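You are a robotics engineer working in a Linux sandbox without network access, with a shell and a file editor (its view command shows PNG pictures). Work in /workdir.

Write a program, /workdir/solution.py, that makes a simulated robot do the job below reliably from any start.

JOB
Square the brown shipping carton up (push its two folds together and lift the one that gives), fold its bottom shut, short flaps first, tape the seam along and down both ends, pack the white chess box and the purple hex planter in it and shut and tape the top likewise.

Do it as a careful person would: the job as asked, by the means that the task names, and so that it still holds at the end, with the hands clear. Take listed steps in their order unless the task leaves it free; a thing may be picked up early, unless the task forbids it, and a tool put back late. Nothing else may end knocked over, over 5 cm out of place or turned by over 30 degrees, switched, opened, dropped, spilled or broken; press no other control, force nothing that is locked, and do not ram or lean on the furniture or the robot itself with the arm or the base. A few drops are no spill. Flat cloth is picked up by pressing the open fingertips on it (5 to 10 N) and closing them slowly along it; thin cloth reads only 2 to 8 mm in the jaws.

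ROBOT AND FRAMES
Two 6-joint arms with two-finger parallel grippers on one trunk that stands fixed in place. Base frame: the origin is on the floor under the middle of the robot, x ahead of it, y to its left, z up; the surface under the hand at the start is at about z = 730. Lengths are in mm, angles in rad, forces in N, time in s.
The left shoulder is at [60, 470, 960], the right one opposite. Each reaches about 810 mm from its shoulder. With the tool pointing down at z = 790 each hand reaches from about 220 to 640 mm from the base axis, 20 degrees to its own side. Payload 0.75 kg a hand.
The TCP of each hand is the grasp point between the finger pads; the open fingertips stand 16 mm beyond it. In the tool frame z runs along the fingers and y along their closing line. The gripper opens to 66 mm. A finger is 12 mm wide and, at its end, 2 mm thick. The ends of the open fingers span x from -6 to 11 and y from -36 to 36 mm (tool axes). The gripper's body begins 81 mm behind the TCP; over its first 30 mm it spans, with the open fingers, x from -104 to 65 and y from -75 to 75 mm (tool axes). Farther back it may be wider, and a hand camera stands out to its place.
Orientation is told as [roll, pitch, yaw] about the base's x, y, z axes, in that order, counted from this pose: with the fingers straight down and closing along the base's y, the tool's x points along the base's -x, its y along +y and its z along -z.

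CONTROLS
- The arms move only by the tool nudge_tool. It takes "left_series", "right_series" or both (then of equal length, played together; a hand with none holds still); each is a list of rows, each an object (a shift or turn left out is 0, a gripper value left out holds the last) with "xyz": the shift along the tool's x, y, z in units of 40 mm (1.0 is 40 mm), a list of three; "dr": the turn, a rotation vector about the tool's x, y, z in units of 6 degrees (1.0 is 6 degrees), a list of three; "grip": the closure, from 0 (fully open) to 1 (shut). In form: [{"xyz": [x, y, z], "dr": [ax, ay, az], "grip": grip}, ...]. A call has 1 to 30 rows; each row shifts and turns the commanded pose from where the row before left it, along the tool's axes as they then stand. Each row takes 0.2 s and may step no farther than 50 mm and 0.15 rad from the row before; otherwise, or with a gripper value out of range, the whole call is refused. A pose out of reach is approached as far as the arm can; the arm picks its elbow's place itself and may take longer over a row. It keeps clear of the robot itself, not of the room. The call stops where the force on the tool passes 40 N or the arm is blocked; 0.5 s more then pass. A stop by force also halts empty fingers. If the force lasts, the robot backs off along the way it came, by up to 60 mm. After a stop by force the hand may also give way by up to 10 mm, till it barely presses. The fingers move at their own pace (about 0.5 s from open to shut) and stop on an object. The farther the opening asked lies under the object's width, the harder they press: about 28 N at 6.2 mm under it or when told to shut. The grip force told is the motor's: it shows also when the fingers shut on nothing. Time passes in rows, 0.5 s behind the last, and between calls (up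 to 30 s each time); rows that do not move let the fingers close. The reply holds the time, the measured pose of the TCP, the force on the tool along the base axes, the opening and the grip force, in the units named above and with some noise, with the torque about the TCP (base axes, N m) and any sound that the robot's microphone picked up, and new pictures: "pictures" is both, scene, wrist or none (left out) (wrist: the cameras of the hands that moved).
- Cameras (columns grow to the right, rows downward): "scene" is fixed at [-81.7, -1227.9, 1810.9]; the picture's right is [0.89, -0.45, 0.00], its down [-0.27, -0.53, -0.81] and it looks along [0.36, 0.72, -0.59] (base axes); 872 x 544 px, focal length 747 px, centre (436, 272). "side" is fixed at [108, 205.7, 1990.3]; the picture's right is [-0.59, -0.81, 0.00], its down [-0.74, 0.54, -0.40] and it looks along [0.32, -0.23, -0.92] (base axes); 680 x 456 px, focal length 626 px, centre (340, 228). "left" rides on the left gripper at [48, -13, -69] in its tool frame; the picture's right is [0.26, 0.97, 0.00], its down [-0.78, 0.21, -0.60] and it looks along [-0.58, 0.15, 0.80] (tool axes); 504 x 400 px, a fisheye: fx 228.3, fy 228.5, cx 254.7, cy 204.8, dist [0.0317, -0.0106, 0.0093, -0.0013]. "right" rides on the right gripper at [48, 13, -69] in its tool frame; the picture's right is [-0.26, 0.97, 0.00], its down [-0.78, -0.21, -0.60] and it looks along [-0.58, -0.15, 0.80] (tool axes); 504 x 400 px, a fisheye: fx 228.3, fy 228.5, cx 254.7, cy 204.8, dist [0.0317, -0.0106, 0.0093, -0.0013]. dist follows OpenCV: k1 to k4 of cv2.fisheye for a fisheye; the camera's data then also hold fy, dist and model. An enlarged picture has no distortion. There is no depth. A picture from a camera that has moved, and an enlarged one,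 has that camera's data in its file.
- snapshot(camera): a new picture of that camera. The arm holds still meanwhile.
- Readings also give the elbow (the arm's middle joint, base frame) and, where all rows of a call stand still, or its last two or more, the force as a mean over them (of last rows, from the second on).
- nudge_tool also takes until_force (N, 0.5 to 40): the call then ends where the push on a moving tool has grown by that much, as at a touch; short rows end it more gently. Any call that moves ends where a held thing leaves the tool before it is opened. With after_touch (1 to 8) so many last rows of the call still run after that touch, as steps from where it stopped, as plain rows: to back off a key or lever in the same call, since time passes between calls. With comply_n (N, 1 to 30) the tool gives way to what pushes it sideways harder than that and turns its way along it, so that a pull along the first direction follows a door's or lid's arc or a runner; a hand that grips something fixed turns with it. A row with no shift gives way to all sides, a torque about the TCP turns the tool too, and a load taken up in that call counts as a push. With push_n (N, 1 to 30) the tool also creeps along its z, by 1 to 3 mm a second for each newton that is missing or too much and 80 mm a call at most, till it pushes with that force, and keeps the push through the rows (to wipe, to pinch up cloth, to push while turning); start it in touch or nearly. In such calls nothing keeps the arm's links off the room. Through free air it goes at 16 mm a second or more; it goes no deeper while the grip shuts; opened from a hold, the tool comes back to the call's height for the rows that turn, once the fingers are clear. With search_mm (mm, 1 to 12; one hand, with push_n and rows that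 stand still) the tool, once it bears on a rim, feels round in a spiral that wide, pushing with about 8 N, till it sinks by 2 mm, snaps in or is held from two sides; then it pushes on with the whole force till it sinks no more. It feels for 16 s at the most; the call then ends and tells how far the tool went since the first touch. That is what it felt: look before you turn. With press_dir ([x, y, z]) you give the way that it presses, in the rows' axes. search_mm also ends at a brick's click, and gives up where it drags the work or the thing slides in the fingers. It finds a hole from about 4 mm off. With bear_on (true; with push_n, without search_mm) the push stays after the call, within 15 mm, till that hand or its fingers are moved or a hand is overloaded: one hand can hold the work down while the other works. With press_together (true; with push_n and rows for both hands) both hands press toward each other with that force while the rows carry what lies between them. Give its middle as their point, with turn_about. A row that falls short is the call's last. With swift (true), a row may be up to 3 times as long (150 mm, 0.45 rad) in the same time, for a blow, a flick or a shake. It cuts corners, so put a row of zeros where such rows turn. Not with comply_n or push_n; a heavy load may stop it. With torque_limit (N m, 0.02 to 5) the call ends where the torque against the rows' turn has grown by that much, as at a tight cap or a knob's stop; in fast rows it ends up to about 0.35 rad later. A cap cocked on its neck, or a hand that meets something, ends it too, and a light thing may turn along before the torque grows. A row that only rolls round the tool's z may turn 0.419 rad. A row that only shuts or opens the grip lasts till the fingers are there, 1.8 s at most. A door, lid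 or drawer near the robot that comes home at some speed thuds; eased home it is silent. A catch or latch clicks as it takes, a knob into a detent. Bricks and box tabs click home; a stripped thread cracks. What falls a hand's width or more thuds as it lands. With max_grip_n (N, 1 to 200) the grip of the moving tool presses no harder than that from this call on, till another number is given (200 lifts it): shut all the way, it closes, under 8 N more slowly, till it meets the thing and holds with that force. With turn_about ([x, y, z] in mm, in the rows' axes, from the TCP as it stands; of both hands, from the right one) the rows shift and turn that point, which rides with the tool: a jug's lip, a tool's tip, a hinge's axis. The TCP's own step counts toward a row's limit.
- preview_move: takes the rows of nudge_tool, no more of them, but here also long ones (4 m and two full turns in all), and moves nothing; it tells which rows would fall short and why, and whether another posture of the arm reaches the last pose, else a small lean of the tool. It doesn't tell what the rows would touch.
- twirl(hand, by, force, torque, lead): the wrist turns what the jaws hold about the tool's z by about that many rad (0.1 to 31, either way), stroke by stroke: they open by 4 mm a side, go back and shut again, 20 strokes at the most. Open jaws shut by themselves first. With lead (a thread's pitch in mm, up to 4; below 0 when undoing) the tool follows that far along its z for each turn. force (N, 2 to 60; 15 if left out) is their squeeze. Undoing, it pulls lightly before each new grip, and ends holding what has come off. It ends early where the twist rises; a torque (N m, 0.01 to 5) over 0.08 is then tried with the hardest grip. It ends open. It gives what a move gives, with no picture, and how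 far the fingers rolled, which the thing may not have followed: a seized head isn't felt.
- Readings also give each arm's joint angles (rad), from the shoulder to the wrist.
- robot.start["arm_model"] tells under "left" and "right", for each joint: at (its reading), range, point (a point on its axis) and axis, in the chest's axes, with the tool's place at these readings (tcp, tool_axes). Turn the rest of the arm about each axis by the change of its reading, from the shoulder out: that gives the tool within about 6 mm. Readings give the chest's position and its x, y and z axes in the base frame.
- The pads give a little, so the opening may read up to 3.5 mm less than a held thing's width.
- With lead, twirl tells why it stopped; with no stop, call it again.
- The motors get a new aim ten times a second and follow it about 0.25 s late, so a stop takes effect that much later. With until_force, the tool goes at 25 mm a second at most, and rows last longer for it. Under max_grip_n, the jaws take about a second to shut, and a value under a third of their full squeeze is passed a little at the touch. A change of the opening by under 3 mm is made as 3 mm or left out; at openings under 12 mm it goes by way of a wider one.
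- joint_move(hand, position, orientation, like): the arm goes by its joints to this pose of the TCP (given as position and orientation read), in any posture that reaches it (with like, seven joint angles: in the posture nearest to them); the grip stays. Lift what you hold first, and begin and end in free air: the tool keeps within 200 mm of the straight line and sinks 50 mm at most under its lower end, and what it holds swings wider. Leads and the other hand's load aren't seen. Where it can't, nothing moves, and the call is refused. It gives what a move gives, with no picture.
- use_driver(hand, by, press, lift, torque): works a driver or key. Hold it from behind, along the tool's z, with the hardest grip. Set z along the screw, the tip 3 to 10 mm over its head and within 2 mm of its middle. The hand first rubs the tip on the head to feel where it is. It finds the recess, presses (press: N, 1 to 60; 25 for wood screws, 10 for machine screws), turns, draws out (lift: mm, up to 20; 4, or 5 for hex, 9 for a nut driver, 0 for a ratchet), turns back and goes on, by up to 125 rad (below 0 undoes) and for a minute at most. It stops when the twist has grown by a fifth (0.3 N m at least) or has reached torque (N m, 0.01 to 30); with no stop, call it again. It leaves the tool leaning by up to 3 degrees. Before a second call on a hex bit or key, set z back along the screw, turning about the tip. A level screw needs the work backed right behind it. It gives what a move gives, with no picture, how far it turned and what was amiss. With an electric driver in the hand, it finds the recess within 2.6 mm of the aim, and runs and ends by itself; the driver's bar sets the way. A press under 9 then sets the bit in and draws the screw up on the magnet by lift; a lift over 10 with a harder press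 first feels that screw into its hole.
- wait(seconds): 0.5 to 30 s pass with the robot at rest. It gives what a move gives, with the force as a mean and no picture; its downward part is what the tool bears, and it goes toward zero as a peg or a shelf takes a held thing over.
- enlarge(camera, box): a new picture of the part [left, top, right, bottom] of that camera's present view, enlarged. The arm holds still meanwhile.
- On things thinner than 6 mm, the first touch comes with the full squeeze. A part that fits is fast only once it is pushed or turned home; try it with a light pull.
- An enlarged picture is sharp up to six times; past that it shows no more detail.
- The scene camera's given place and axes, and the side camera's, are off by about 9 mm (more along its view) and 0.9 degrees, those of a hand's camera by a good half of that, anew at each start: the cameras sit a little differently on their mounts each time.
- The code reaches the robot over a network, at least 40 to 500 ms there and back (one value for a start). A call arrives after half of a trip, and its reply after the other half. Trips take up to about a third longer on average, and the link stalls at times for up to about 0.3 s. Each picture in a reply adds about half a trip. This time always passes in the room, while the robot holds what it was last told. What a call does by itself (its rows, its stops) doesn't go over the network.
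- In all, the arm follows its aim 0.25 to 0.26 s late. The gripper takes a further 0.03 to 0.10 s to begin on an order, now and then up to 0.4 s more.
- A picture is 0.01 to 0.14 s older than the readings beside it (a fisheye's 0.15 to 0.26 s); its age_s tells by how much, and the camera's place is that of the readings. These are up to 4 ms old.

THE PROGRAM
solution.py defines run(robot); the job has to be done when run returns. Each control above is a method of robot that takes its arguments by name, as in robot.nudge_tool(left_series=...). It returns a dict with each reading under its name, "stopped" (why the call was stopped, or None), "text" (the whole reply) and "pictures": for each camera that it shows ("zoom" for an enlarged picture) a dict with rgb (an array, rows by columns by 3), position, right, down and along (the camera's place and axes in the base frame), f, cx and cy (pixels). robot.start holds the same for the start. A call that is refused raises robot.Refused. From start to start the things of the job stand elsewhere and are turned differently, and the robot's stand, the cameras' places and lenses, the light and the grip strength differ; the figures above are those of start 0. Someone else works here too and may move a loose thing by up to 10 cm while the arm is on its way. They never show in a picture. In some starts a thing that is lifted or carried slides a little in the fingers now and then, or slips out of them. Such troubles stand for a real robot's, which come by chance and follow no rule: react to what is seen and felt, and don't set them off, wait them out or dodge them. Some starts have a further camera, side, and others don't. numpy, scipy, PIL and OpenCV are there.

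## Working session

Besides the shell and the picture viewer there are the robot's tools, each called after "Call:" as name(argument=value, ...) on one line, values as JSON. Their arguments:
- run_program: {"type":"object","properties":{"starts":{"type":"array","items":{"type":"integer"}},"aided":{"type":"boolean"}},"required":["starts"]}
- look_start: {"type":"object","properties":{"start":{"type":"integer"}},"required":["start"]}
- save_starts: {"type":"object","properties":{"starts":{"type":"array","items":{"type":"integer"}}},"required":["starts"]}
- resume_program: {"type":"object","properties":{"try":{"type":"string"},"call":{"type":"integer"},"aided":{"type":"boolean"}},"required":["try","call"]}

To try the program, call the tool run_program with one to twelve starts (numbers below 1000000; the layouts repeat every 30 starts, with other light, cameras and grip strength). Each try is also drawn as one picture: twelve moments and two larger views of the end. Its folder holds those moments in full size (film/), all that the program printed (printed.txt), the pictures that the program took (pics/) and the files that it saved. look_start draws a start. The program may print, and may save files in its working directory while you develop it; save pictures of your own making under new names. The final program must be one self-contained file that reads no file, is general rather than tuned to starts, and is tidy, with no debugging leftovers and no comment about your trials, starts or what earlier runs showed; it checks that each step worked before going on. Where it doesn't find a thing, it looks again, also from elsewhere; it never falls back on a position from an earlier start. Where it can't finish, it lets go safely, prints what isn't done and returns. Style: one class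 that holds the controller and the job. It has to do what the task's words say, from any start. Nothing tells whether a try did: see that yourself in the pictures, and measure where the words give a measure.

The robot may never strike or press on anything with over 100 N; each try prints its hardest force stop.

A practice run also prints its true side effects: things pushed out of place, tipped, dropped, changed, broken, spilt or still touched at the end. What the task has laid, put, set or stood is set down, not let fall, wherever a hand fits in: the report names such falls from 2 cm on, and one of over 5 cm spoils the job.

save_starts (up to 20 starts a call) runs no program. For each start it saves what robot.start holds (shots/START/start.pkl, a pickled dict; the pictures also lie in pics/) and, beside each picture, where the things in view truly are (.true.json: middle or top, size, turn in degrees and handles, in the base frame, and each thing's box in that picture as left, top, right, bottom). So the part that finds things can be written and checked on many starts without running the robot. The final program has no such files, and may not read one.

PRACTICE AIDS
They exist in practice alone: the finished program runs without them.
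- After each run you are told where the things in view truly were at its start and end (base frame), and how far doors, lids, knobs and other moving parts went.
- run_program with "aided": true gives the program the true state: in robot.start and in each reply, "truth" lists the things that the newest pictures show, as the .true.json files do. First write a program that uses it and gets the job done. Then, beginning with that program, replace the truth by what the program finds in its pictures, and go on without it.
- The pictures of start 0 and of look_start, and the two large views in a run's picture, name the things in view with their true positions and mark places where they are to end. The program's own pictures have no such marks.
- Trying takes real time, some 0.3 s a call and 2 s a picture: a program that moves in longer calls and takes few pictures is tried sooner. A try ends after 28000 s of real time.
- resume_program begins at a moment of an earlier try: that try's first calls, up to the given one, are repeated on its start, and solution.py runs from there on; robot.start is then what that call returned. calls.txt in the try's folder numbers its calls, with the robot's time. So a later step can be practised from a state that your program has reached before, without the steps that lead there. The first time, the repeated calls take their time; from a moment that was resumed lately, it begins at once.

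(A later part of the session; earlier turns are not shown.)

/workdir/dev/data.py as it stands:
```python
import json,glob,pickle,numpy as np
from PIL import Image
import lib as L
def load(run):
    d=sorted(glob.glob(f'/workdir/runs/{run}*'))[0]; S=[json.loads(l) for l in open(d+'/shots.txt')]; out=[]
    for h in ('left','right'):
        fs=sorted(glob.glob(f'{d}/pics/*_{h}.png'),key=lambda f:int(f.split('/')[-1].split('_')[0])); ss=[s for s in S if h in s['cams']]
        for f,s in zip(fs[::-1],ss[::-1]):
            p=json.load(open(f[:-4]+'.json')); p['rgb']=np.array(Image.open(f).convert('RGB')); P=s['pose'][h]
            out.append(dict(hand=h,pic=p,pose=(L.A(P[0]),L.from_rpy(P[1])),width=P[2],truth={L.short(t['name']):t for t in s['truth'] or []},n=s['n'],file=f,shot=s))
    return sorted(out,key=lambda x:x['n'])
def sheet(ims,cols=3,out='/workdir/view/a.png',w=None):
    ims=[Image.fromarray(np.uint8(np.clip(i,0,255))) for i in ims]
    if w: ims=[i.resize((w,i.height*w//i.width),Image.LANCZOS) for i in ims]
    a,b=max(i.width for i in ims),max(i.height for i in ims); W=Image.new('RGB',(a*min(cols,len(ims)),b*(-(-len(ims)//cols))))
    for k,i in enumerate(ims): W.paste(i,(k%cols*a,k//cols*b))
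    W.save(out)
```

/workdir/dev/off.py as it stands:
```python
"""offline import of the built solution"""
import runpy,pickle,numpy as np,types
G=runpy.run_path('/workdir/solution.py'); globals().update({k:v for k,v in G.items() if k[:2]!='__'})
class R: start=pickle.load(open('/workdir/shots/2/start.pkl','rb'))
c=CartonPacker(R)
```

```bash
cd /workdir; cat dev/vis.py dev/sim.py; ls tests dev view | head -120
```

```text
exec(open('/workdir/dev/off.py').read())
import sys; sys.path.insert(0,'/workdir/dev')
from data import load,sheet
import lib as L
np.set_printoptions(precision=2, suppress=True, linewidth=200)
def readcam(p): return vec(p['position']),Rotation.from_matrix(np.column_stack([p[k] for k in ('right','down','along')])).as_matrix()
def truecarton(t):
    p,u,v,w,th=L.true_box(t)
    return Carton(p,np.column_stack([u,v,w]),th,vec([[t.get(k+' '+e,{'now':0})['now'] for k in ('left','right','front','back')] for e in ('bottom','top')]))
def overlay(rgb,view,cam,parts,k=2,reach=3):
    im=cv2.resize(np.uint8(rgb),None,fx=k,fy=k,interpolation=cv2.INTER_CUBIC); r=c.match(view,cam,parts,reach)
    for p,o,t,i in zip(r.pixel,r.offset,r.trust,r.inner):
        col=((0,255,255) if i else (0,0,255)) if t>.2 and abs(o)<1.5 else ((255,255,0) if i else (255,0,0))
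        cv2.circle(im,tuple(int(a) for a in ((p+.5)*k-.5)*8),10,col,-1,cv2.LINE_AA,3)
    return im
TRUTH=pickle.load(open('/workdir/dev/truths.pkl','rb'))
def views_of(run,errors=None):
    """developed views of a run (with .rgb, .truth, .pic, .n)"""
    out=[]
    for d in load(run):
        h=d['hand']; sh=d['shot']; q=vec(sh['q'][h]) if 'q' in sh else c.joints(h,*d['pose'])
        c.reading[h+'_joint angles']=np.insert(q,2,0); c.reading[h+'_width']=d['width']
        if errors or 'errors' in sh: c.errors={k:vec(v) for k,v in (errors or sh['errors']).items()}
        v=c.develop(h,d['pic']); v.rgb=d['pic']['rgb']; v.truth=d['truth']; v.pic=d['pic']; v.n=d['n']; v.shot=sh; out.append(v)
    return out
"""kinematic stand-in with ideal vision, to check plans offline: exec after dev/vis.py"""
class Fake:
    class Refused(Exception): pass
    def __init__(s):
        s.start=dict(R.start); s.t=0; s.P={h:c.forward(h,np.delete(vec(s.start[h+'_joint angles']),2)) for h in HANDS}; s.w={h:66 for h in HANDS}; s.stop={h:0 for h in HANDS}
    def reply(s):
        r={'clock':s.t,'stopped':None,'text':'','pictures':{}}
        for h,(p,R) in s.P.items(): r.update({h+'_width':max(s.w[h],s.stop[h]),h+'_joint angles':np.insert(c.joints(h,p,R),2,0)})
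        return r
    def nudge_tool(s,left_series=None,right_series=None,**k):
        for h,L in (('left',left_series),('right',right_series)):
            for row in L or []:
                p,R=s.P[h]; s.P[h]=(p+R@vec(row['xyz'])*40,R@spin(np.radians(vec(row['dr'])*6)))
                if 'grip' in row: s.w[h]=66*(1-row['grip'])
        s.t+=.9+.2*len(left_series or right_series); return s.reply()
    def wait(s,**k): s.t+=1; return s.reply()
    joint_move=wait
class Sim(CartonPacker):
    FRICTION=np.zeros(6); UNBORNE=np.zeros(6)
    def look(s,hand): s.robot.t+=1.5
    def locate(s,name,views,near=None): return True
    def holds(s,hand,name): return True
    def fit_carton(s,views,guess,*a,**k): return SimpleNamespace(share=1,count=200,carton=s.rested(guess),doubt=np.zeros(13))
    def spot(s,*a): return []
def sim(start):
    s=Sim(Fake()); t=TRUTH[start]; K=truecarton(t); s.note_carton(s.flat(*K.p[:2],heading(K.R[:,0])))
    s.things["back of the table"]=[Part(block(300, 540, 280), vec(785, -215, TABLE + 140), np.eye(3), None)]
    for nm,full in (('chess box','white chess box'),('planter','purple hex planter')): s.note(nm,vec(*t[full]['centre'][:2],TABLE),turn(Z,t[full]['yaw']+30*(nm=='planter')))
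    s.park('left'); s.park('right'); return s
dev:
__pycache__
cam.py
clear.py
data.py
fake.py
flip.py
gun.py
hook.py
lib.py
off.py
sim.py
steps.py
truths.pkl
vis.py

tests:
common.py
flip.py
open.py
t.py
v.py

view:
a.png
b.png
scenes0.png
scenes1.png
scenes2.png
scenes3.png
scenes4.png
```

```bash
cd /workdir; ls runs | tr '\n' ' '; echo; for r in 046 048 053; do echo "## $r"; awk '/^def test|^def run/{p=1} p' runs/${r}*/solution.py | tail -40; done; cat tests/v.py
```

```text
003_start0 004_start0 005_start29 006_start29 007_start29 008_start29 009_start2 010_start2 011_start29 012_start2 013_start2 013_start29 014_start2 015_start2 016_start0 017_start0 018_start0 019_start0 020_start0 021_start0 022_start0 023_start2 024_start2 025_start2 026_start2 027_start2 028_start2 029_start2 030_start2 031_start2 032_start2 033_start2 034_start2 035_start2 036_start2 037_start2 038_start2 039_start2 040_start2 041_start2 042_start2 043_start2 044_start2 045_start2 046_start2 047_start2 048_start2 049_start2 050_start2 051_start2 052_start2 053_start2 054_start2 055_start2 056_start2 057_start2 057_start3 057_start5 057_start6 058_start2 059_start2 060_start2 061_start2 062_start2 063_start2 064_start0 064_start15 064_start2 064_start20 064_start29 064_start6 065_start2 066_start0 066_start14 066_start19 066_start2 066_start22 066_start23 067_start14 067_start19 067_start4 067_start7 067_start8 068_start1 068_start7 068_start8 069_start15 069_start2 069_start20 070_start15 070_start2 070_start20 071_start15 071_start2 071_start20 072_start15 072_start2 072_start9 073_start15 073_start2 
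## 046
def run(robot):
    c=Ctl(robot); c.call('snapshot',camera='side')
    o,e,n=work(c); top=o+Z*(4+12.5); regrip(c); log('hold',c.hold[0]); c.gb=np.zeros(3)
    glide(c,[(top-e*30+Z*50,-Z,e,-10,0)],'over',mm=20,fix=(1,1,0)); c.call('snapshot',camera='side')
    glide(c,[(top-e*30+Z*12,-Z,e,-10,0)],'over',fix=(1,1,1))
    for s,phi in ((-30,-10),(-10,-12),(15,-16),(40,-22),(65,-30),(85,-38),(102,-45)): glide(c,[(top+e*s,-Z,e,phi,14)],'top',mm=4,fix=(.5,.8,0))
    c.zoom('scene',o+Z*20,140); c.call('snapshot',camera='side')
    w=o+e*121.5
    glide(c,[(top+e*128,-Z,e,-50,0)],'edge',fix=(.8,.8,0))
    glide(c,[(w+e*3,-e,-Z,38,0)],'edge',fix=(.8,.8,.5))
    for h in (10,28,45,62): glide(c,[(w-Z*h,-e,-Z,38,25)],'end',mm=4,fix=(.5,.8,0))
    c.zoom('scene',o+Z*20,140); c.call('snapshot',camera='side')
    glide(c,[(w-Z*62+e*15,-e,-Z,45,0)],'off',fix=(0,0,0))
    glide(c,[(w+Z*70+e*10,-e,-Z,65,0)],'off',mm=10,fix=(0,0,0))
    glide(c,[(top-e*100+Z*80,-Z,e,-10,0)],'off',mm=25,fix=(0,0,0))
    p,R=c.cmd['left']; c.go(left=(p+Z*90+n*30,None)); z=-e*np.sin(.5)-Z*np.cos(.5); c.go(left=(o+e*190+Z*40,best('left',o,z,n),0),joint=True,pictures='wrist'); c.zoom('side',o,150)
## 048
def run(robot):
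    c=Ctl(robot); c.call('snapshot',camera='side')
    o,e,n=work(c); top=o+Z*(4+12.5); regrip(c); log('hold',c.hold[0]); c.gb=np.zeros(3)
    glide(c,[(top-e*30+Z*50,-Z,e,-10,0)],'over',mm=20,fix=(1,1,0)); c.call('snapshot',camera='side')
    glide(c,[(top-e*30+Z*12,-Z,e,-10,0)],'over',fix=(1,1,1))
    for s,phi in ((-30,-10),(-10,-12),(15,-16),(40,-22),(65,-30),(85,-38),(102,-45)): glide(c,[(top+e*s,-Z,e,phi,14)],'top',mm=4,fix=(.5,.8,0))
    c.zoom('scene',o+Z*20,140); c.call('snapshot',camera='side')
    w=o+e*121.5
    glide(c,[(top+e*128,-Z,e,-50,0)],'edge',fix=(.8,.8,0))
    glide(c,[(w+e*3,-e,-Z,38,0)],'edge',fix=(.8,.8,.5))
    for h in (10,28,45,62): glide(c,[(w-Z*h,-e,-Z,38,25)],'end',mm=4,fix=(.5,.8,0))
    c.zoom('scene',o+Z*20,140); c.call('snapshot',camera='side')
    glide(c,[(w-Z*62+e*15,-e,-Z,45,0)],'off',fix=(0,0,0))
    glide(c,[(w+Z*70+e*10,-e,-Z,65,0)],'off',mm=10,fix=(0,0,0))
    glide(c,[(top-e*100+Z*80,-Z,e,-10,0)],'off',mm=25,fix=(0,0,0))
    p,R=c.cmd['left']; c.go(left=(p+Z*90+n*30,None)); z=-e*np.sin(.5)-Z*np.cos(.5); c.go(left=(o+e*190+Z*40,best('left',o,z,n),0),joint=True,pictures='wrist'); c.zoom('side',o,150)
## 053
def run(robot):
    c=Ctl(robot); c.call('snapshot',camera='side')
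    o,e,n=work(c); w=o-e*(109+12.5); top=o+Z*(4+12.5); c.gb=np.zeros(3)
    glide(c,[(w+Z*60-e*30,e,Z,-70,0)],'near',mm=20,fix=(0,.8,.8))
    glide(c,[(w-Z*35-e*15,e,Z,-70,0)],'near',mm=10,fix=(1,.8,.8))
    glide(c,[(w-Z*25-e*5,e,Z,-70,0)],'near',fix=(1,.8,0))
    for pr in (15,25,35,45,60,75):
        glide(c,[(w-Z*25,e,Z,-70,pr)],f'press{pr}',fix=(.5,.5,0))
        if np.linalg.norm(work(c)[0]-o)>8: break
    for h in (-12,-35,-55,-75,-20):
        glide(c,[(w+Z*h,e,Z,-70,min(pr,55))],f'h{h}',fix=(.5,.5,0))
    glide(c,[(w-Z*20-e*45,e,Z,-70,0)],'off',fix=(0,0,0))
    c.zoom('scene',w,120); c.zoom('side',w,120)
def vee(mid,az,rho,back=0,F=0,gap=25,tau=20):
    """az: of the diagonal, right to left; rho: 90 at the start, -90 at the end"""
    d=toward(az); f=np.cross(d,Z); x=-f*cos(rho)+Z*sin(rho); out={}
    for h,s in (('left',-1),('right',1)):
        z=s*d; y=np.cross(z,x); t=tau*sin(rho); R=frame(z*cos(t)-x*sin(t),y)
        p=mid-z*(131.7-gap*cos(22.4)+back)+y*gap*sin(22.4)*SG
        out[h]=Way(p-R@A(2.5+8.5*np.clip(t/9,-1,1),0,16),R,1-gap/33,z*F)
    return out
SG=1
def flip(c,end=A(380,0,0),F=11):
    o,e,n=work(c); cen=o-Z*62; az=heading(e)-34.2
    H=vee(cen+Z*110,az,90,65,tau=35); rise(c,1000); c.move(**H,by_joints=True)
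    c.move(**vee(cen,az,90,35),look=True); c.bs('at')
    H=vee(cen,az,90)
    for h,w in H.items(): log(h,[I(np.array([e,n,Z])@(w.p+w.R@A(11,s*25,16)-cen)) for s in (1,-1)])
    c.move(**H,step=8); c.bs('touch'); c.move(**vee(cen,az,90,0,F),step=8,look=True); c.bs('squeezed')
    up=cen+Z*28; e2=A(end[0],end[1],up[2])
    W=[[(up,az,90)],[(up+(e2-up)*f,az+(90-az)*f,90) for f in (.25,.5,.75,1)]]
    T=[(A(end[0],end[1],730+28+max(108*cos(90-rho),-71*cos(90-rho),71)+122*abs(cos(rho))*(1 if rho>0 else .8)),90,rho) for rho in np.arange(82.5,-91,-7.5)]
    T=[(A(end[0],end[1],730+28+max(max(108*cos(90-rho),-71*cos(90-rho))+122*abs(cos(rho)),140 if abs(rho)<50 else 0)),90,rho) for rho in np.arange(82.5,-91,-7.5)]
    W+=[T[:6],T[6:12],T[12:18],T[18:]]
    for ws in W:
        P=[vee(*w,0,F) for w in ws]; ok=c.move(**{h:[p[h] for p in P] for h in H},step=25)
        c.bs(f'{I(ws[-1][0])}{I(ws[-1][1:])} ')
        if not ok: return
    m=A(end[0],end[1],730+8+50.5+12)
    c.move(**vee(m-Z*4,90,-90,0,F),step=6); c.bs('down')
    c.move(**vee(m-Z*2,90,-90)); c.move(**vee(m,90,-90,40),step=10); c.bs('open')
    c.move(**vee(m+Z*150,90,-90,70,tau=35)); c.call('snapshot',camera='side'); c.bs('clear')
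```

```bash
cd /workdir; ls runs/048* runs/048*/film runs/053*/ runs/073_start2; cat runs/048*/log.txt | cut -c1-190; cat runs/053*/log.txt | cut -c1-190
```

```text
runs/048_start2:
calls.txt
film
film.png
log.txt
pics
printed.txt
solution.py
states.pkl

runs/048_start2/film:
00_302s.png
01_302s.png
02_321s.png
03_321s.png
04_321s.png
05_321s.png
06_332s.png
07_332s.png
08_332s.png
09_332s.png
10_333s.png
11_333s.png

runs/053_start2/:
calls.txt
film
film.png
log.txt
pics
printed.txt
solution.py
states.pkl

runs/073_start2:
calls.txt
film
film.png
log.txt
marks.pkl
pics
printed.txt
shots.txt
solution.py
state restored 1.0
hold [123.81  47.74 156.94]
[2 t=307.0] over gap3.9 along-2 side-5 phi-7 ax(1,4) w21.7 w89 B[94 93 91 90] c(362,-92) |r p(394,-122,1171) e(5,-8,-3) F(8,11,3) 
[4 t=309.9] over gap6.9 along-2 side1 phi-7 ax(1,4) w21.7 w89 B[94 93 91 90] c(362,-92) |r p(397,-118,1136) e(6,-8,0) F(7,9,3) 
    heard: rip t=312.5
[5 t=312.5] top gap-0.8 along-1 side2 phi-7 ax(2,3) w21.7 w89 B[94 93 91 90] c(362,-91) |r p(396,-119,1116) e(7,-10,13) F(6,6,9) 
    heard: rip t=314.7
[6 t=314.7] top gap-0.9 along-1 side-1 phi-9 ax(2,4) w21.7 w89 B[94 93 91 90] c(362,-91) |r p(373,-102,1118) e(6,-11,15) F(3,1,4) 
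    heard: rip t=317.5
[7 t=317.5] top gap-1.6 along-6 side-3 phi-14 ax(2,5) w21.7 w89 B[94 93 91 90] c(362,-91) |r p(346,-79,1120) e(9,-15,18) F(-2,-8,1) 
    heard: rip t=320.9
[8 t=320.9] top gap-1.2 along-9 side-4 phi-21 ax(1,4) w21.7 w89 B[94 93 91 90] c(362,-91) |r p(313,-44,1119) e(11,-14,20) F(0,-8,2) 
    heard: rip, rip t=324.7
[9 t=324.7] top gap-1.8 along-11 side-7 phi-31 ax(-1,3) w22.0 w89 B[94 93 91 90] c(362,-91) |r p(274,-2,1111) e(12,-13,19) F(0,-11,1) 
    heard: rip t=328.3
[10 t=328.3] top gap-2.1 along-7 side0 phi-40 ax(-1,3) w22.0 w89 B[95 93 91 90] c(362,-91) |r p(239,39,1099) e(12,-10,18) F(0,-15,-1) 
    heard: rip t=331.3
[11 t=331.3] top gap-2.2 along-4 side2 phi-48 ax(-0,4) w22.0 w89 B[95 93 91 90] c(362,-91) |r p(206,68,1085) e(11,-9,16) F(2,-18,-2) 
    heard: snap t=366.8
state restored 0.0
[2 t=369.9] near gap15.0 along15 side-2 phi-67 ax(5,-1) w22.0 w89 B[95 93 91 90] c(358,-101) |r p(556,-286,1134) e(3,-14,-3) F(-15,-2,-12) 
[3 t=372.7] near gap8.8 along8 side7 phi-66 ax(7,-0) w22.0 w89 B[95 93 91 90] c(358,-101) |r p(541,-266,1033) e(7,-13,-9) F(16,3,-1) 
[4 t=374.4] near gap2.4 along-0 side-4 phi-67 ax(3,-1) w22.0 w89 B[95 93 91 90] c(358,-101) |r p(524,-258,1036) e(7,-13,-8) F(15,2,-1) 
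[5 t=376.2] press15 gap0.7 along-3 side4 phi-69 ax(4,-2) w21.7 w89 B[95 93 91 90] c(358,-101) |r p(516,-248,1037) e(11,-18,-6) F(15,1,-3) 
[6 t=377.6] press25 gap1.0 along-3 side9 phi-71 ax(10,-2) w22.0 w89 B[95 93 91 90] c(358,-101) |r p(510,-246,1040) e(14,-22,-5) F(16,-1,-3) 
    heard: rip t=379.0
[7 t=379.0] press35 gap1.0 along-3 side2 phi-73 ax(7,-3) w22.3 w89 B[95 93 91 90] c(358,-101) |r p(502,-246,1043) e(17,-25,-3) F(16,0,-3) 
[8 t=380.4] press45 gap1.1 along-6 side-6 phi-76 ax(2,-3) w22.9 w89 B[95 93 91 90] c(358,-101) |r p(496,-242,1046) e(18,-27,-2) F(16,-2,-3) 
[9 t=382.0] press60 gap1.3 along-8 side-6 phi-79 ax(2,-3) w23.9 w89 B[95 93 91 90] c(358,-101) |r p(490,-234,1048) e(22,-31,-3) F(18,-2,-3) 
[10 t=383.6] press75 gap-2.7 along-6 side-7 phi-79 ax(2,-2) w24.5 w89 B[95 93 91 90] c(358,-102) |r p(487,-230,1051) e(28,-39,-4) F(19,-3,-4) a3 
    heard: rip t=385.6
[11 t=385.6] h-12 gap-0.1 along-1 side-7 phi-80 ax(0,-2) w25.1 w89 B[95 93 91 90] c(358,-102) |r p(488,-229,1071) e(12,-27,-1) F(-7,-7,-10) 
    heard: rip t=387.5
[12 t=387.5] h-35 gap0.0 along10 side3 phi-79 ax(2,-3) w25.1 w89 B[95 93 91 90] c(358,-102) |r p(493,-226,1058) e(15,-27,9) F(3,-3,1) 
    heard: rip t=389.5
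[13 t=389.5] h-55 gap1.1 along6 side4 phi-80 ax(5,-3) w25.1 w89 B[95 93 91 90] c(358,-102) |r p(492,-225,1033) e(14,-25,9) F(4,-4,1) 
[14 t=391.3] h-75 gap0.4 along3 side3 phi-80 ax(4,-3) w25.1 w89 B[95 93 91 90] c(358,-102) |r p(490,-225,1011) e(14,-23,10) F(6,-3,2) 
[15 t=394.4] h-20 gap-0.7 along-19 side-9 phi-79 ax(0,-1) w25.1 w89 B[95 93 91 90] c(358,-102) |r p(490,-229,1043) e(16,-26,-12) F(6,-3,-12) 
[16 t=399.4] off gap5.4 along14 side4 phi-71 ax(4,-2) w22.3 w89 B[95 93 91 90] c(358,-102) |r p(553,-276,1064) e(0,-10,0) F(-13,-2,-9) 
```

```bash
cd /workdir; for r in 041 042 043 044 045 047 049 050 051 052; do echo "## $r"; awk '/^def run/{p=1} p' runs/${r}*/solution.py | tail -24 | cut -c1-260; done
```

```text
## 041
def run(robot):
    c=Ctl(robot); c.call('snapshot',camera='side')
    o,e,n=work(c); top=o+Z*4
    p,R=c.cmd['left']; c.go(left=(p+Z*45+e*10,None),mm=10); c.bs('left up'); c.go(left=(p+Z*60+e*110+n*30,None)); c.call('snapshot',camera='left'); c.call('snapshot',camera='side'); c.bs('away')
    z=Rz(-110*D)@X*np.sin(58*D)-Z*np.cos(58*D); p=top+n*45+e*10; R=best('left',p,z,np.cross(Z,z)); c.bias={}
    c.go(left=low(p+Z*50+n*60+e*60,R),joint=True); follow(c,[{'left':low(p+Z*20,R)}],'side',again=1); c.go(left=(c.cmd['left'][0]-Z*42,None),mm=10); c.bs('side hold')
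    c.gb=c.gb*0; regrip(c); c.gb=c.cmd['right'][0]-c.pose('right')[0]; c.gb[2]=0
    roll(c,[(top+e*s+Z*11.5,-Z,e,phi,8) for s,phi in ((20,-15),(50,-30),(80,-45),(107,-55))],'top')
    c.zoom('side',o,150); c.call('snapshot',camera='side')
    P=[]
    for a in (45,90):
        nn=-Z*np.cos(a*D)-e*np.sin(a*D); tt=e*np.cos(a*D)-Z*np.sin(a*D); P.append((top+e*108-nn*12.5,nn,tt,-55+a,5))
    roll(c,P,'corner'); w=top+e*121.5
    roll(c,[(w-Z*h,-e,-Z,35,10) for h in (20,40,60)],'end')
    c.zoom('scene',w,150); c.call('snapshot',camera='side')
    roll(c,[(w-Z*60,-e,-Z,phi,10) for phi in (43,50,57,64)],'cut')
    c.zoom('scene',w,150); c.call('snapshot',camera='side')
    roll(c,[(w-Z*60+e*30,-e,-Z,60,0),(w+Z*50+e*40,-e,-Z,45,0)],'away')
    c.zoom('scene',o,170); c.zoom('side',o,170)
## 042
def run(robot):
    c=Ctl(robot); c.hold,c.gb,c.cmd=pickle.load(open('/tmp/hold.pkl','rb')); c.call('snapshot',camera='side')
    o,e,n=work(c); w=o-e*(109+12.5); top=o+Z*(4+12.5)
    glide(c,[(w-Z*55,e,Z,-70,20)],'press',fix=(0,0,0))
    glide(c,[(w-Z*25,e,Z,-70,20)],'up',fix=(1,.5,0),pictures='wrist'); c.call('snapshot',camera='side')
    glide(c,[(w+Z*5,e,Z,-70,20)],'up',fix=(.7,.5,0))
    glide(c,[(w+Z*22,e,Z,-70,14)],'up',fix=(.7,.5,0))
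    glide(c,[(top-e*104+Z*5,-Z,e,20,0)],'over',fix=(.7,.5,0))
    glide(c,[(top-e*102,-Z,e,15,25)],'down',fix=(.5,.5,0))
    c.zoom('scene',w,120); c.call('snapshot',camera='side')
    for s,phi in ((-85,8),(-68,2),(-52,-4)): glide(c,[(top+e*s,-Z,e,phi,25)],'top',mm=4)
    c.zoom('scene',w,120); c.call('snapshot',camera='left'); c.call('snapshot',camera='right'); c.call('snapshot',camera='side')
## 043
def run(robot):
    c=Ctl(robot); c.call('snapshot',camera='side')
    o,e,n=work(c); top=o+Z*(4+12.5)
    p,R=c.cmd['left']; c.go(left=(p+Z*85+e*5,None),mm=10); c.bs('left up'); c.go(left=(p+Z*110+e*110+n*30,None)); c.call('snapshot',camera='left'); c.call('snapshot',camera='side'); c.bs('away')
    z=Rz(-110*D)@X*np.sin(58*D)-Z*np.cos(58*D); p=o+Z*4+n*45+e*10; R=best('left',p,z,np.cross(Z,z)); c.bias={}
    c.go(left=low(p+Z*70+n*60+e*60,R),joint=True); follow(c,[{'left':low(p+Z*25,R)}],'side',again=1); c.go(left=(c.cmd['left'][0]-Z*55,None),mm=10); c.bs('side hold')
    for s,phi in ((-15,-14),(20,-26),(50,-37),(80,-47),(100,-54)): glide(c,[(top+e*s,-Z,e,phi,22)],'top',mm=4)
    c.zoom('side',o,150); c.call('snapshot',camera='left'); c.call('snapshot',camera='side')
## 044
def run(robot):
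    c=Ctl(robot); c.call('snapshot',camera='side')
    o,e,n=work(c); top=o+Z*(4+12.5)
    c.zoom('side',o,130); c.zoom('scene',o,130); c.call('snapshot',camera='left')
    c.go(right=(c.cmd['right'][0]+Z*70-e*20,None),mm=10); c.zoom('side',o,130); c.zoom('scene',o,130); c.bs('up')
## 045
def run(robot):
    c=Ctl(robot); c.call('snapshot',camera='side')
    o,e,n=work(c); top=o+Z*4
    for k in range(7):
        c.go(right=(c.cmd['right'][0]+Z*10-e*8,None),mm=5); ro,G=gun_true(c); c.st(f"rol {I([(ro-top)@a for a in (e,n,Z)])}",['right'])
    c.zoom('scene',o+Z*40,160); c.call('snapshot',camera='side')
    c.go(right=gunpose(c,top-e*60+Z*110,-Z,e,0)); c.go(right=gunpose(c,top-e*260+Z*60,-Z,e,-10),pictures='wrist');  c.zoom('scene',o+Z*40,160)
## 047
def run(robot):
    c=Ctl(robot); c.call('snapshot',camera='side')
    o,e,n=work(c); top=o+Z*(4+12.5); regrip(c); log('hold',c.hold[0]); c.gb=np.zeros(3)
    glide(c,[(top-e*30+Z*50,-Z,e,-10,0)],'over',mm=20,fix=(1,1,0)); c.call('snapshot',camera='side')
    glide(c,[(top-e*30+Z*12,-Z,e,-10,0)],'over',fix=(1,1,1))
    for s,phi in ((-30,-10),(-10,-12),(15,-16),(40,-22),(65,-30),(85,-38),(102,-45)): glide(c,[(top+e*s,-Z,e,phi,14)],'top',mm=4,fix=(.5,.8,0))
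    c.zoom('scene',o+Z*20,140); c.call('snapshot',camera='side')
    w=o+e*121.5
    glide(c,[(top+e*128,-Z,e,-50,0)],'edge',fix=(.8,.8,0))
    glide(c,[(w+e*3,-e,-Z,38,0)],'edge',fix=(.8,.8,.5))
    for h in (10,28,45,62): glide(c,[(w-Z*h,-e,-Z,38,25)],'end',mm=4,fix=(.5,.8,0))
    c.zoom('scene',o+Z*20,140); c.call('snapshot',camera='side')
    glide(c,[(w-Z*62+e*15,-e,-Z,45,0)],'off',fix=(0,0,0))
    glide(c,[(w+Z*70+e*10,-e,-Z,65,0)],'off',mm=10,fix=(0,0,0))
    glide(c,[(top-e*100+Z*80,-Z,e,-10,0)],'off',mm=25,fix=(0,0,0))
    p,R=c.cmd['left']; c.go(left=(p+Z*90+n*30,None)); z=-e*np.sin(.5)-Z*np.cos(.5); c.go(left=(o+e*190+Z*40,best('left',o,z,n),0),joint=True,pictures='wrist'); c.zoom('side',o,150)
## 049
def run(robot):
    c=Ctl(robot); c.call('snapshot',camera='side')
    o,e,n=work(c)
    c.go(right=(c.cmd['right'][0]+Z*40-e*10,None),mm=10); d=-e*70-n*15
    c.go(right=(c.cmd['right'][0]+d,None),left=(c.cmd['left'][0]+d*1.1,None),mm=8); c.bs('dragged')
    o,e,n=work(c); top=o+Z*(4+12.5); w=o+e*121.5; c.gb=np.zeros(3)
    glide(c,[(top+e*128+Z*10,-Z,e,-50,0)],'edge',fix=(.8,.8,.5))
    glide(c,[(w+e*8+Z*5,-e,-Z,38,0)],'edge',fix=(.8,.8,.8))
    for h in (3,12,28,45,62): glide(c,[(w-Z*h,-e,-Z,38,20)],'end',mm=4,fix=(.5,.8,0))
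    c.zoom('scene',o+Z*20,140); c.call('snapshot',camera='side')
    glide(c,[(w-Z*62+e*15,-e,-Z,45,0)],'off',fix=(0,0,0))
    glide(c,[(w+Z*70+e*10,-e,-Z,65,0)],'off',mm=10,fix=(0,0,0))
    glide(c,[(top-e*100+Z*80,-Z,e,-10,0)],'off',mm=25,fix=(0,0,0))
    p,R=c.cmd['left']; c.go(left=(p+Z*90+n*30,None)); z=-e*np.sin(.5)-Z*np.cos(.5); c.go(left=(o+e*190+Z*40,best('left',o,z,n),0),joint=True,pictures='wrist'); c.zoom('side',o,150)
## 050
def run(robot):
    c=Ctl(robot); c.call('snapshot',camera='side')
    o,e,n=work(c)
    z=Rz(-110*D)@X*np.sin(58*D)-Z*np.cos(58*D); p=o+Z*4+n*43+e*45; R=best('left',p,z,np.cross(Z,z)); c.bias={}
    c.go(left=(c.cmd['left'][0]+Z*70,None)); follow(c,[{'left':low(p+Z*25,R)}],'side',again=1); c.go(left=(c.cmd['left'][0]-Z*55,None),mm=10); c.bs('side hold')
    d=A(-8,-42,0)
    c.go(right=(c.cmd['right'][0]+d,None),left=(c.cmd['left'][0]+d*1.3,None),mm=8); c.bs('dragged')
    o,e,n=work(c); top=o+Z*(4+12.5); w=o+e*121.5; c.gb=np.zeros(3)
    glide(c,[(top+e*128+Z*10,-Z,e,-47,0)],'edge',fix=(.8,.8,.5))
    glide(c,[(w+e*8+Z*5,-e,-Z,42,0)],'edge',fix=(.8,.8,.8))
    for h in (3,12,28,45,62): glide(c,[(w-Z*h,-e,-Z,42,20)],'end',mm=4,fix=(.5,.8,0))
    c.zoom('scene',o+Z*20,140); c.call('snapshot',camera='side')
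    glide(c,[(w-Z*62+e*15,-e,-Z,45,0)],'off',fix=(0,0,0))
    glide(c,[(w+Z*70+e*10,-e,-Z,65,0)],'off',mm=10,fix=(0,0,0))
    glide(c,[(top-e*100+Z*80,-Z,e,-10,0)],'off',mm=25,fix=(0,0,0))
    p,R=c.cmd['left']; c.go(left=(p+Z*90+n*30,None)); z=-e*np.sin(.5)-Z*np.cos(.5); c.go(left=(o+e*190+Z*40,best('left',o,z,n),0),joint=True,pictures='wrist'); c.zoom('side',o,150)
## 051
def run(robot):
    c=Ctl(robot); c.call('snapshot',camera='side')
    o,e,n=work(c)
    p,R=c.cmd['left']; c.go(left=(p+Z*130+n*30+e*40,None)); z=-e*np.sin(.4)-Z*np.cos(.4)
    c.go(left=(o+e*200+Z*120,frame(z,n) if frame(z,n)[:,0]@e>0 else frame(z,-n),0),joint=True); c.go(left=(o+e*185+Z*10,None),pictures='wrist')
    put_gun(c,(618,-498,759),-11)
    c.go(right=(A(480,-400,1020),R0),joint=True)
    R=max((frame(-Z,s*n) for s in (1,-1)),key=lambda R:-R[:,0]@e); log(ik('right',o-e*180+Z*20,R))
    c.go(right=(o-e*180+Z*100,R,0),joint=True); c.go(right=(o-e*175+Z*0,R,0),pictures='wrist')
## 052
def run(robot):
    c=Ctl(robot); c.hold,c.gb,c.cmd=pickle.load(open('/tmp/hold.pkl','rb')); c.call('snapshot',camera='side')
    o,e,n=work(c); w=o-e*(109+12.5); top=o+Z*(4+12.5)
    glide(c,[(w-Z*25-e*5,e,Z,-70,0)],'near',fix=(1,.8,0))
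    for pr in (15,25,35,45,60,75):
        glide(c,[(w-Z*25,e,Z,-70,pr)],f'press{pr}',fix=(.5,.5,0))
        if np.linalg.norm(work(c)[0]-o)>8: break
    for h in (-12,-35,-55,-75,-20):
        glide(c,[(w+Z*h,e,Z,-70,min(pr,55))],f'h{h}',fix=(.5,.5,0))
    glide(c,[(w-Z*20-e*45,e,Z,-70,0)],'off',fix=(0,0,0))
    c.zoom('scene',w,120); c.zoom('side',w,120)
```

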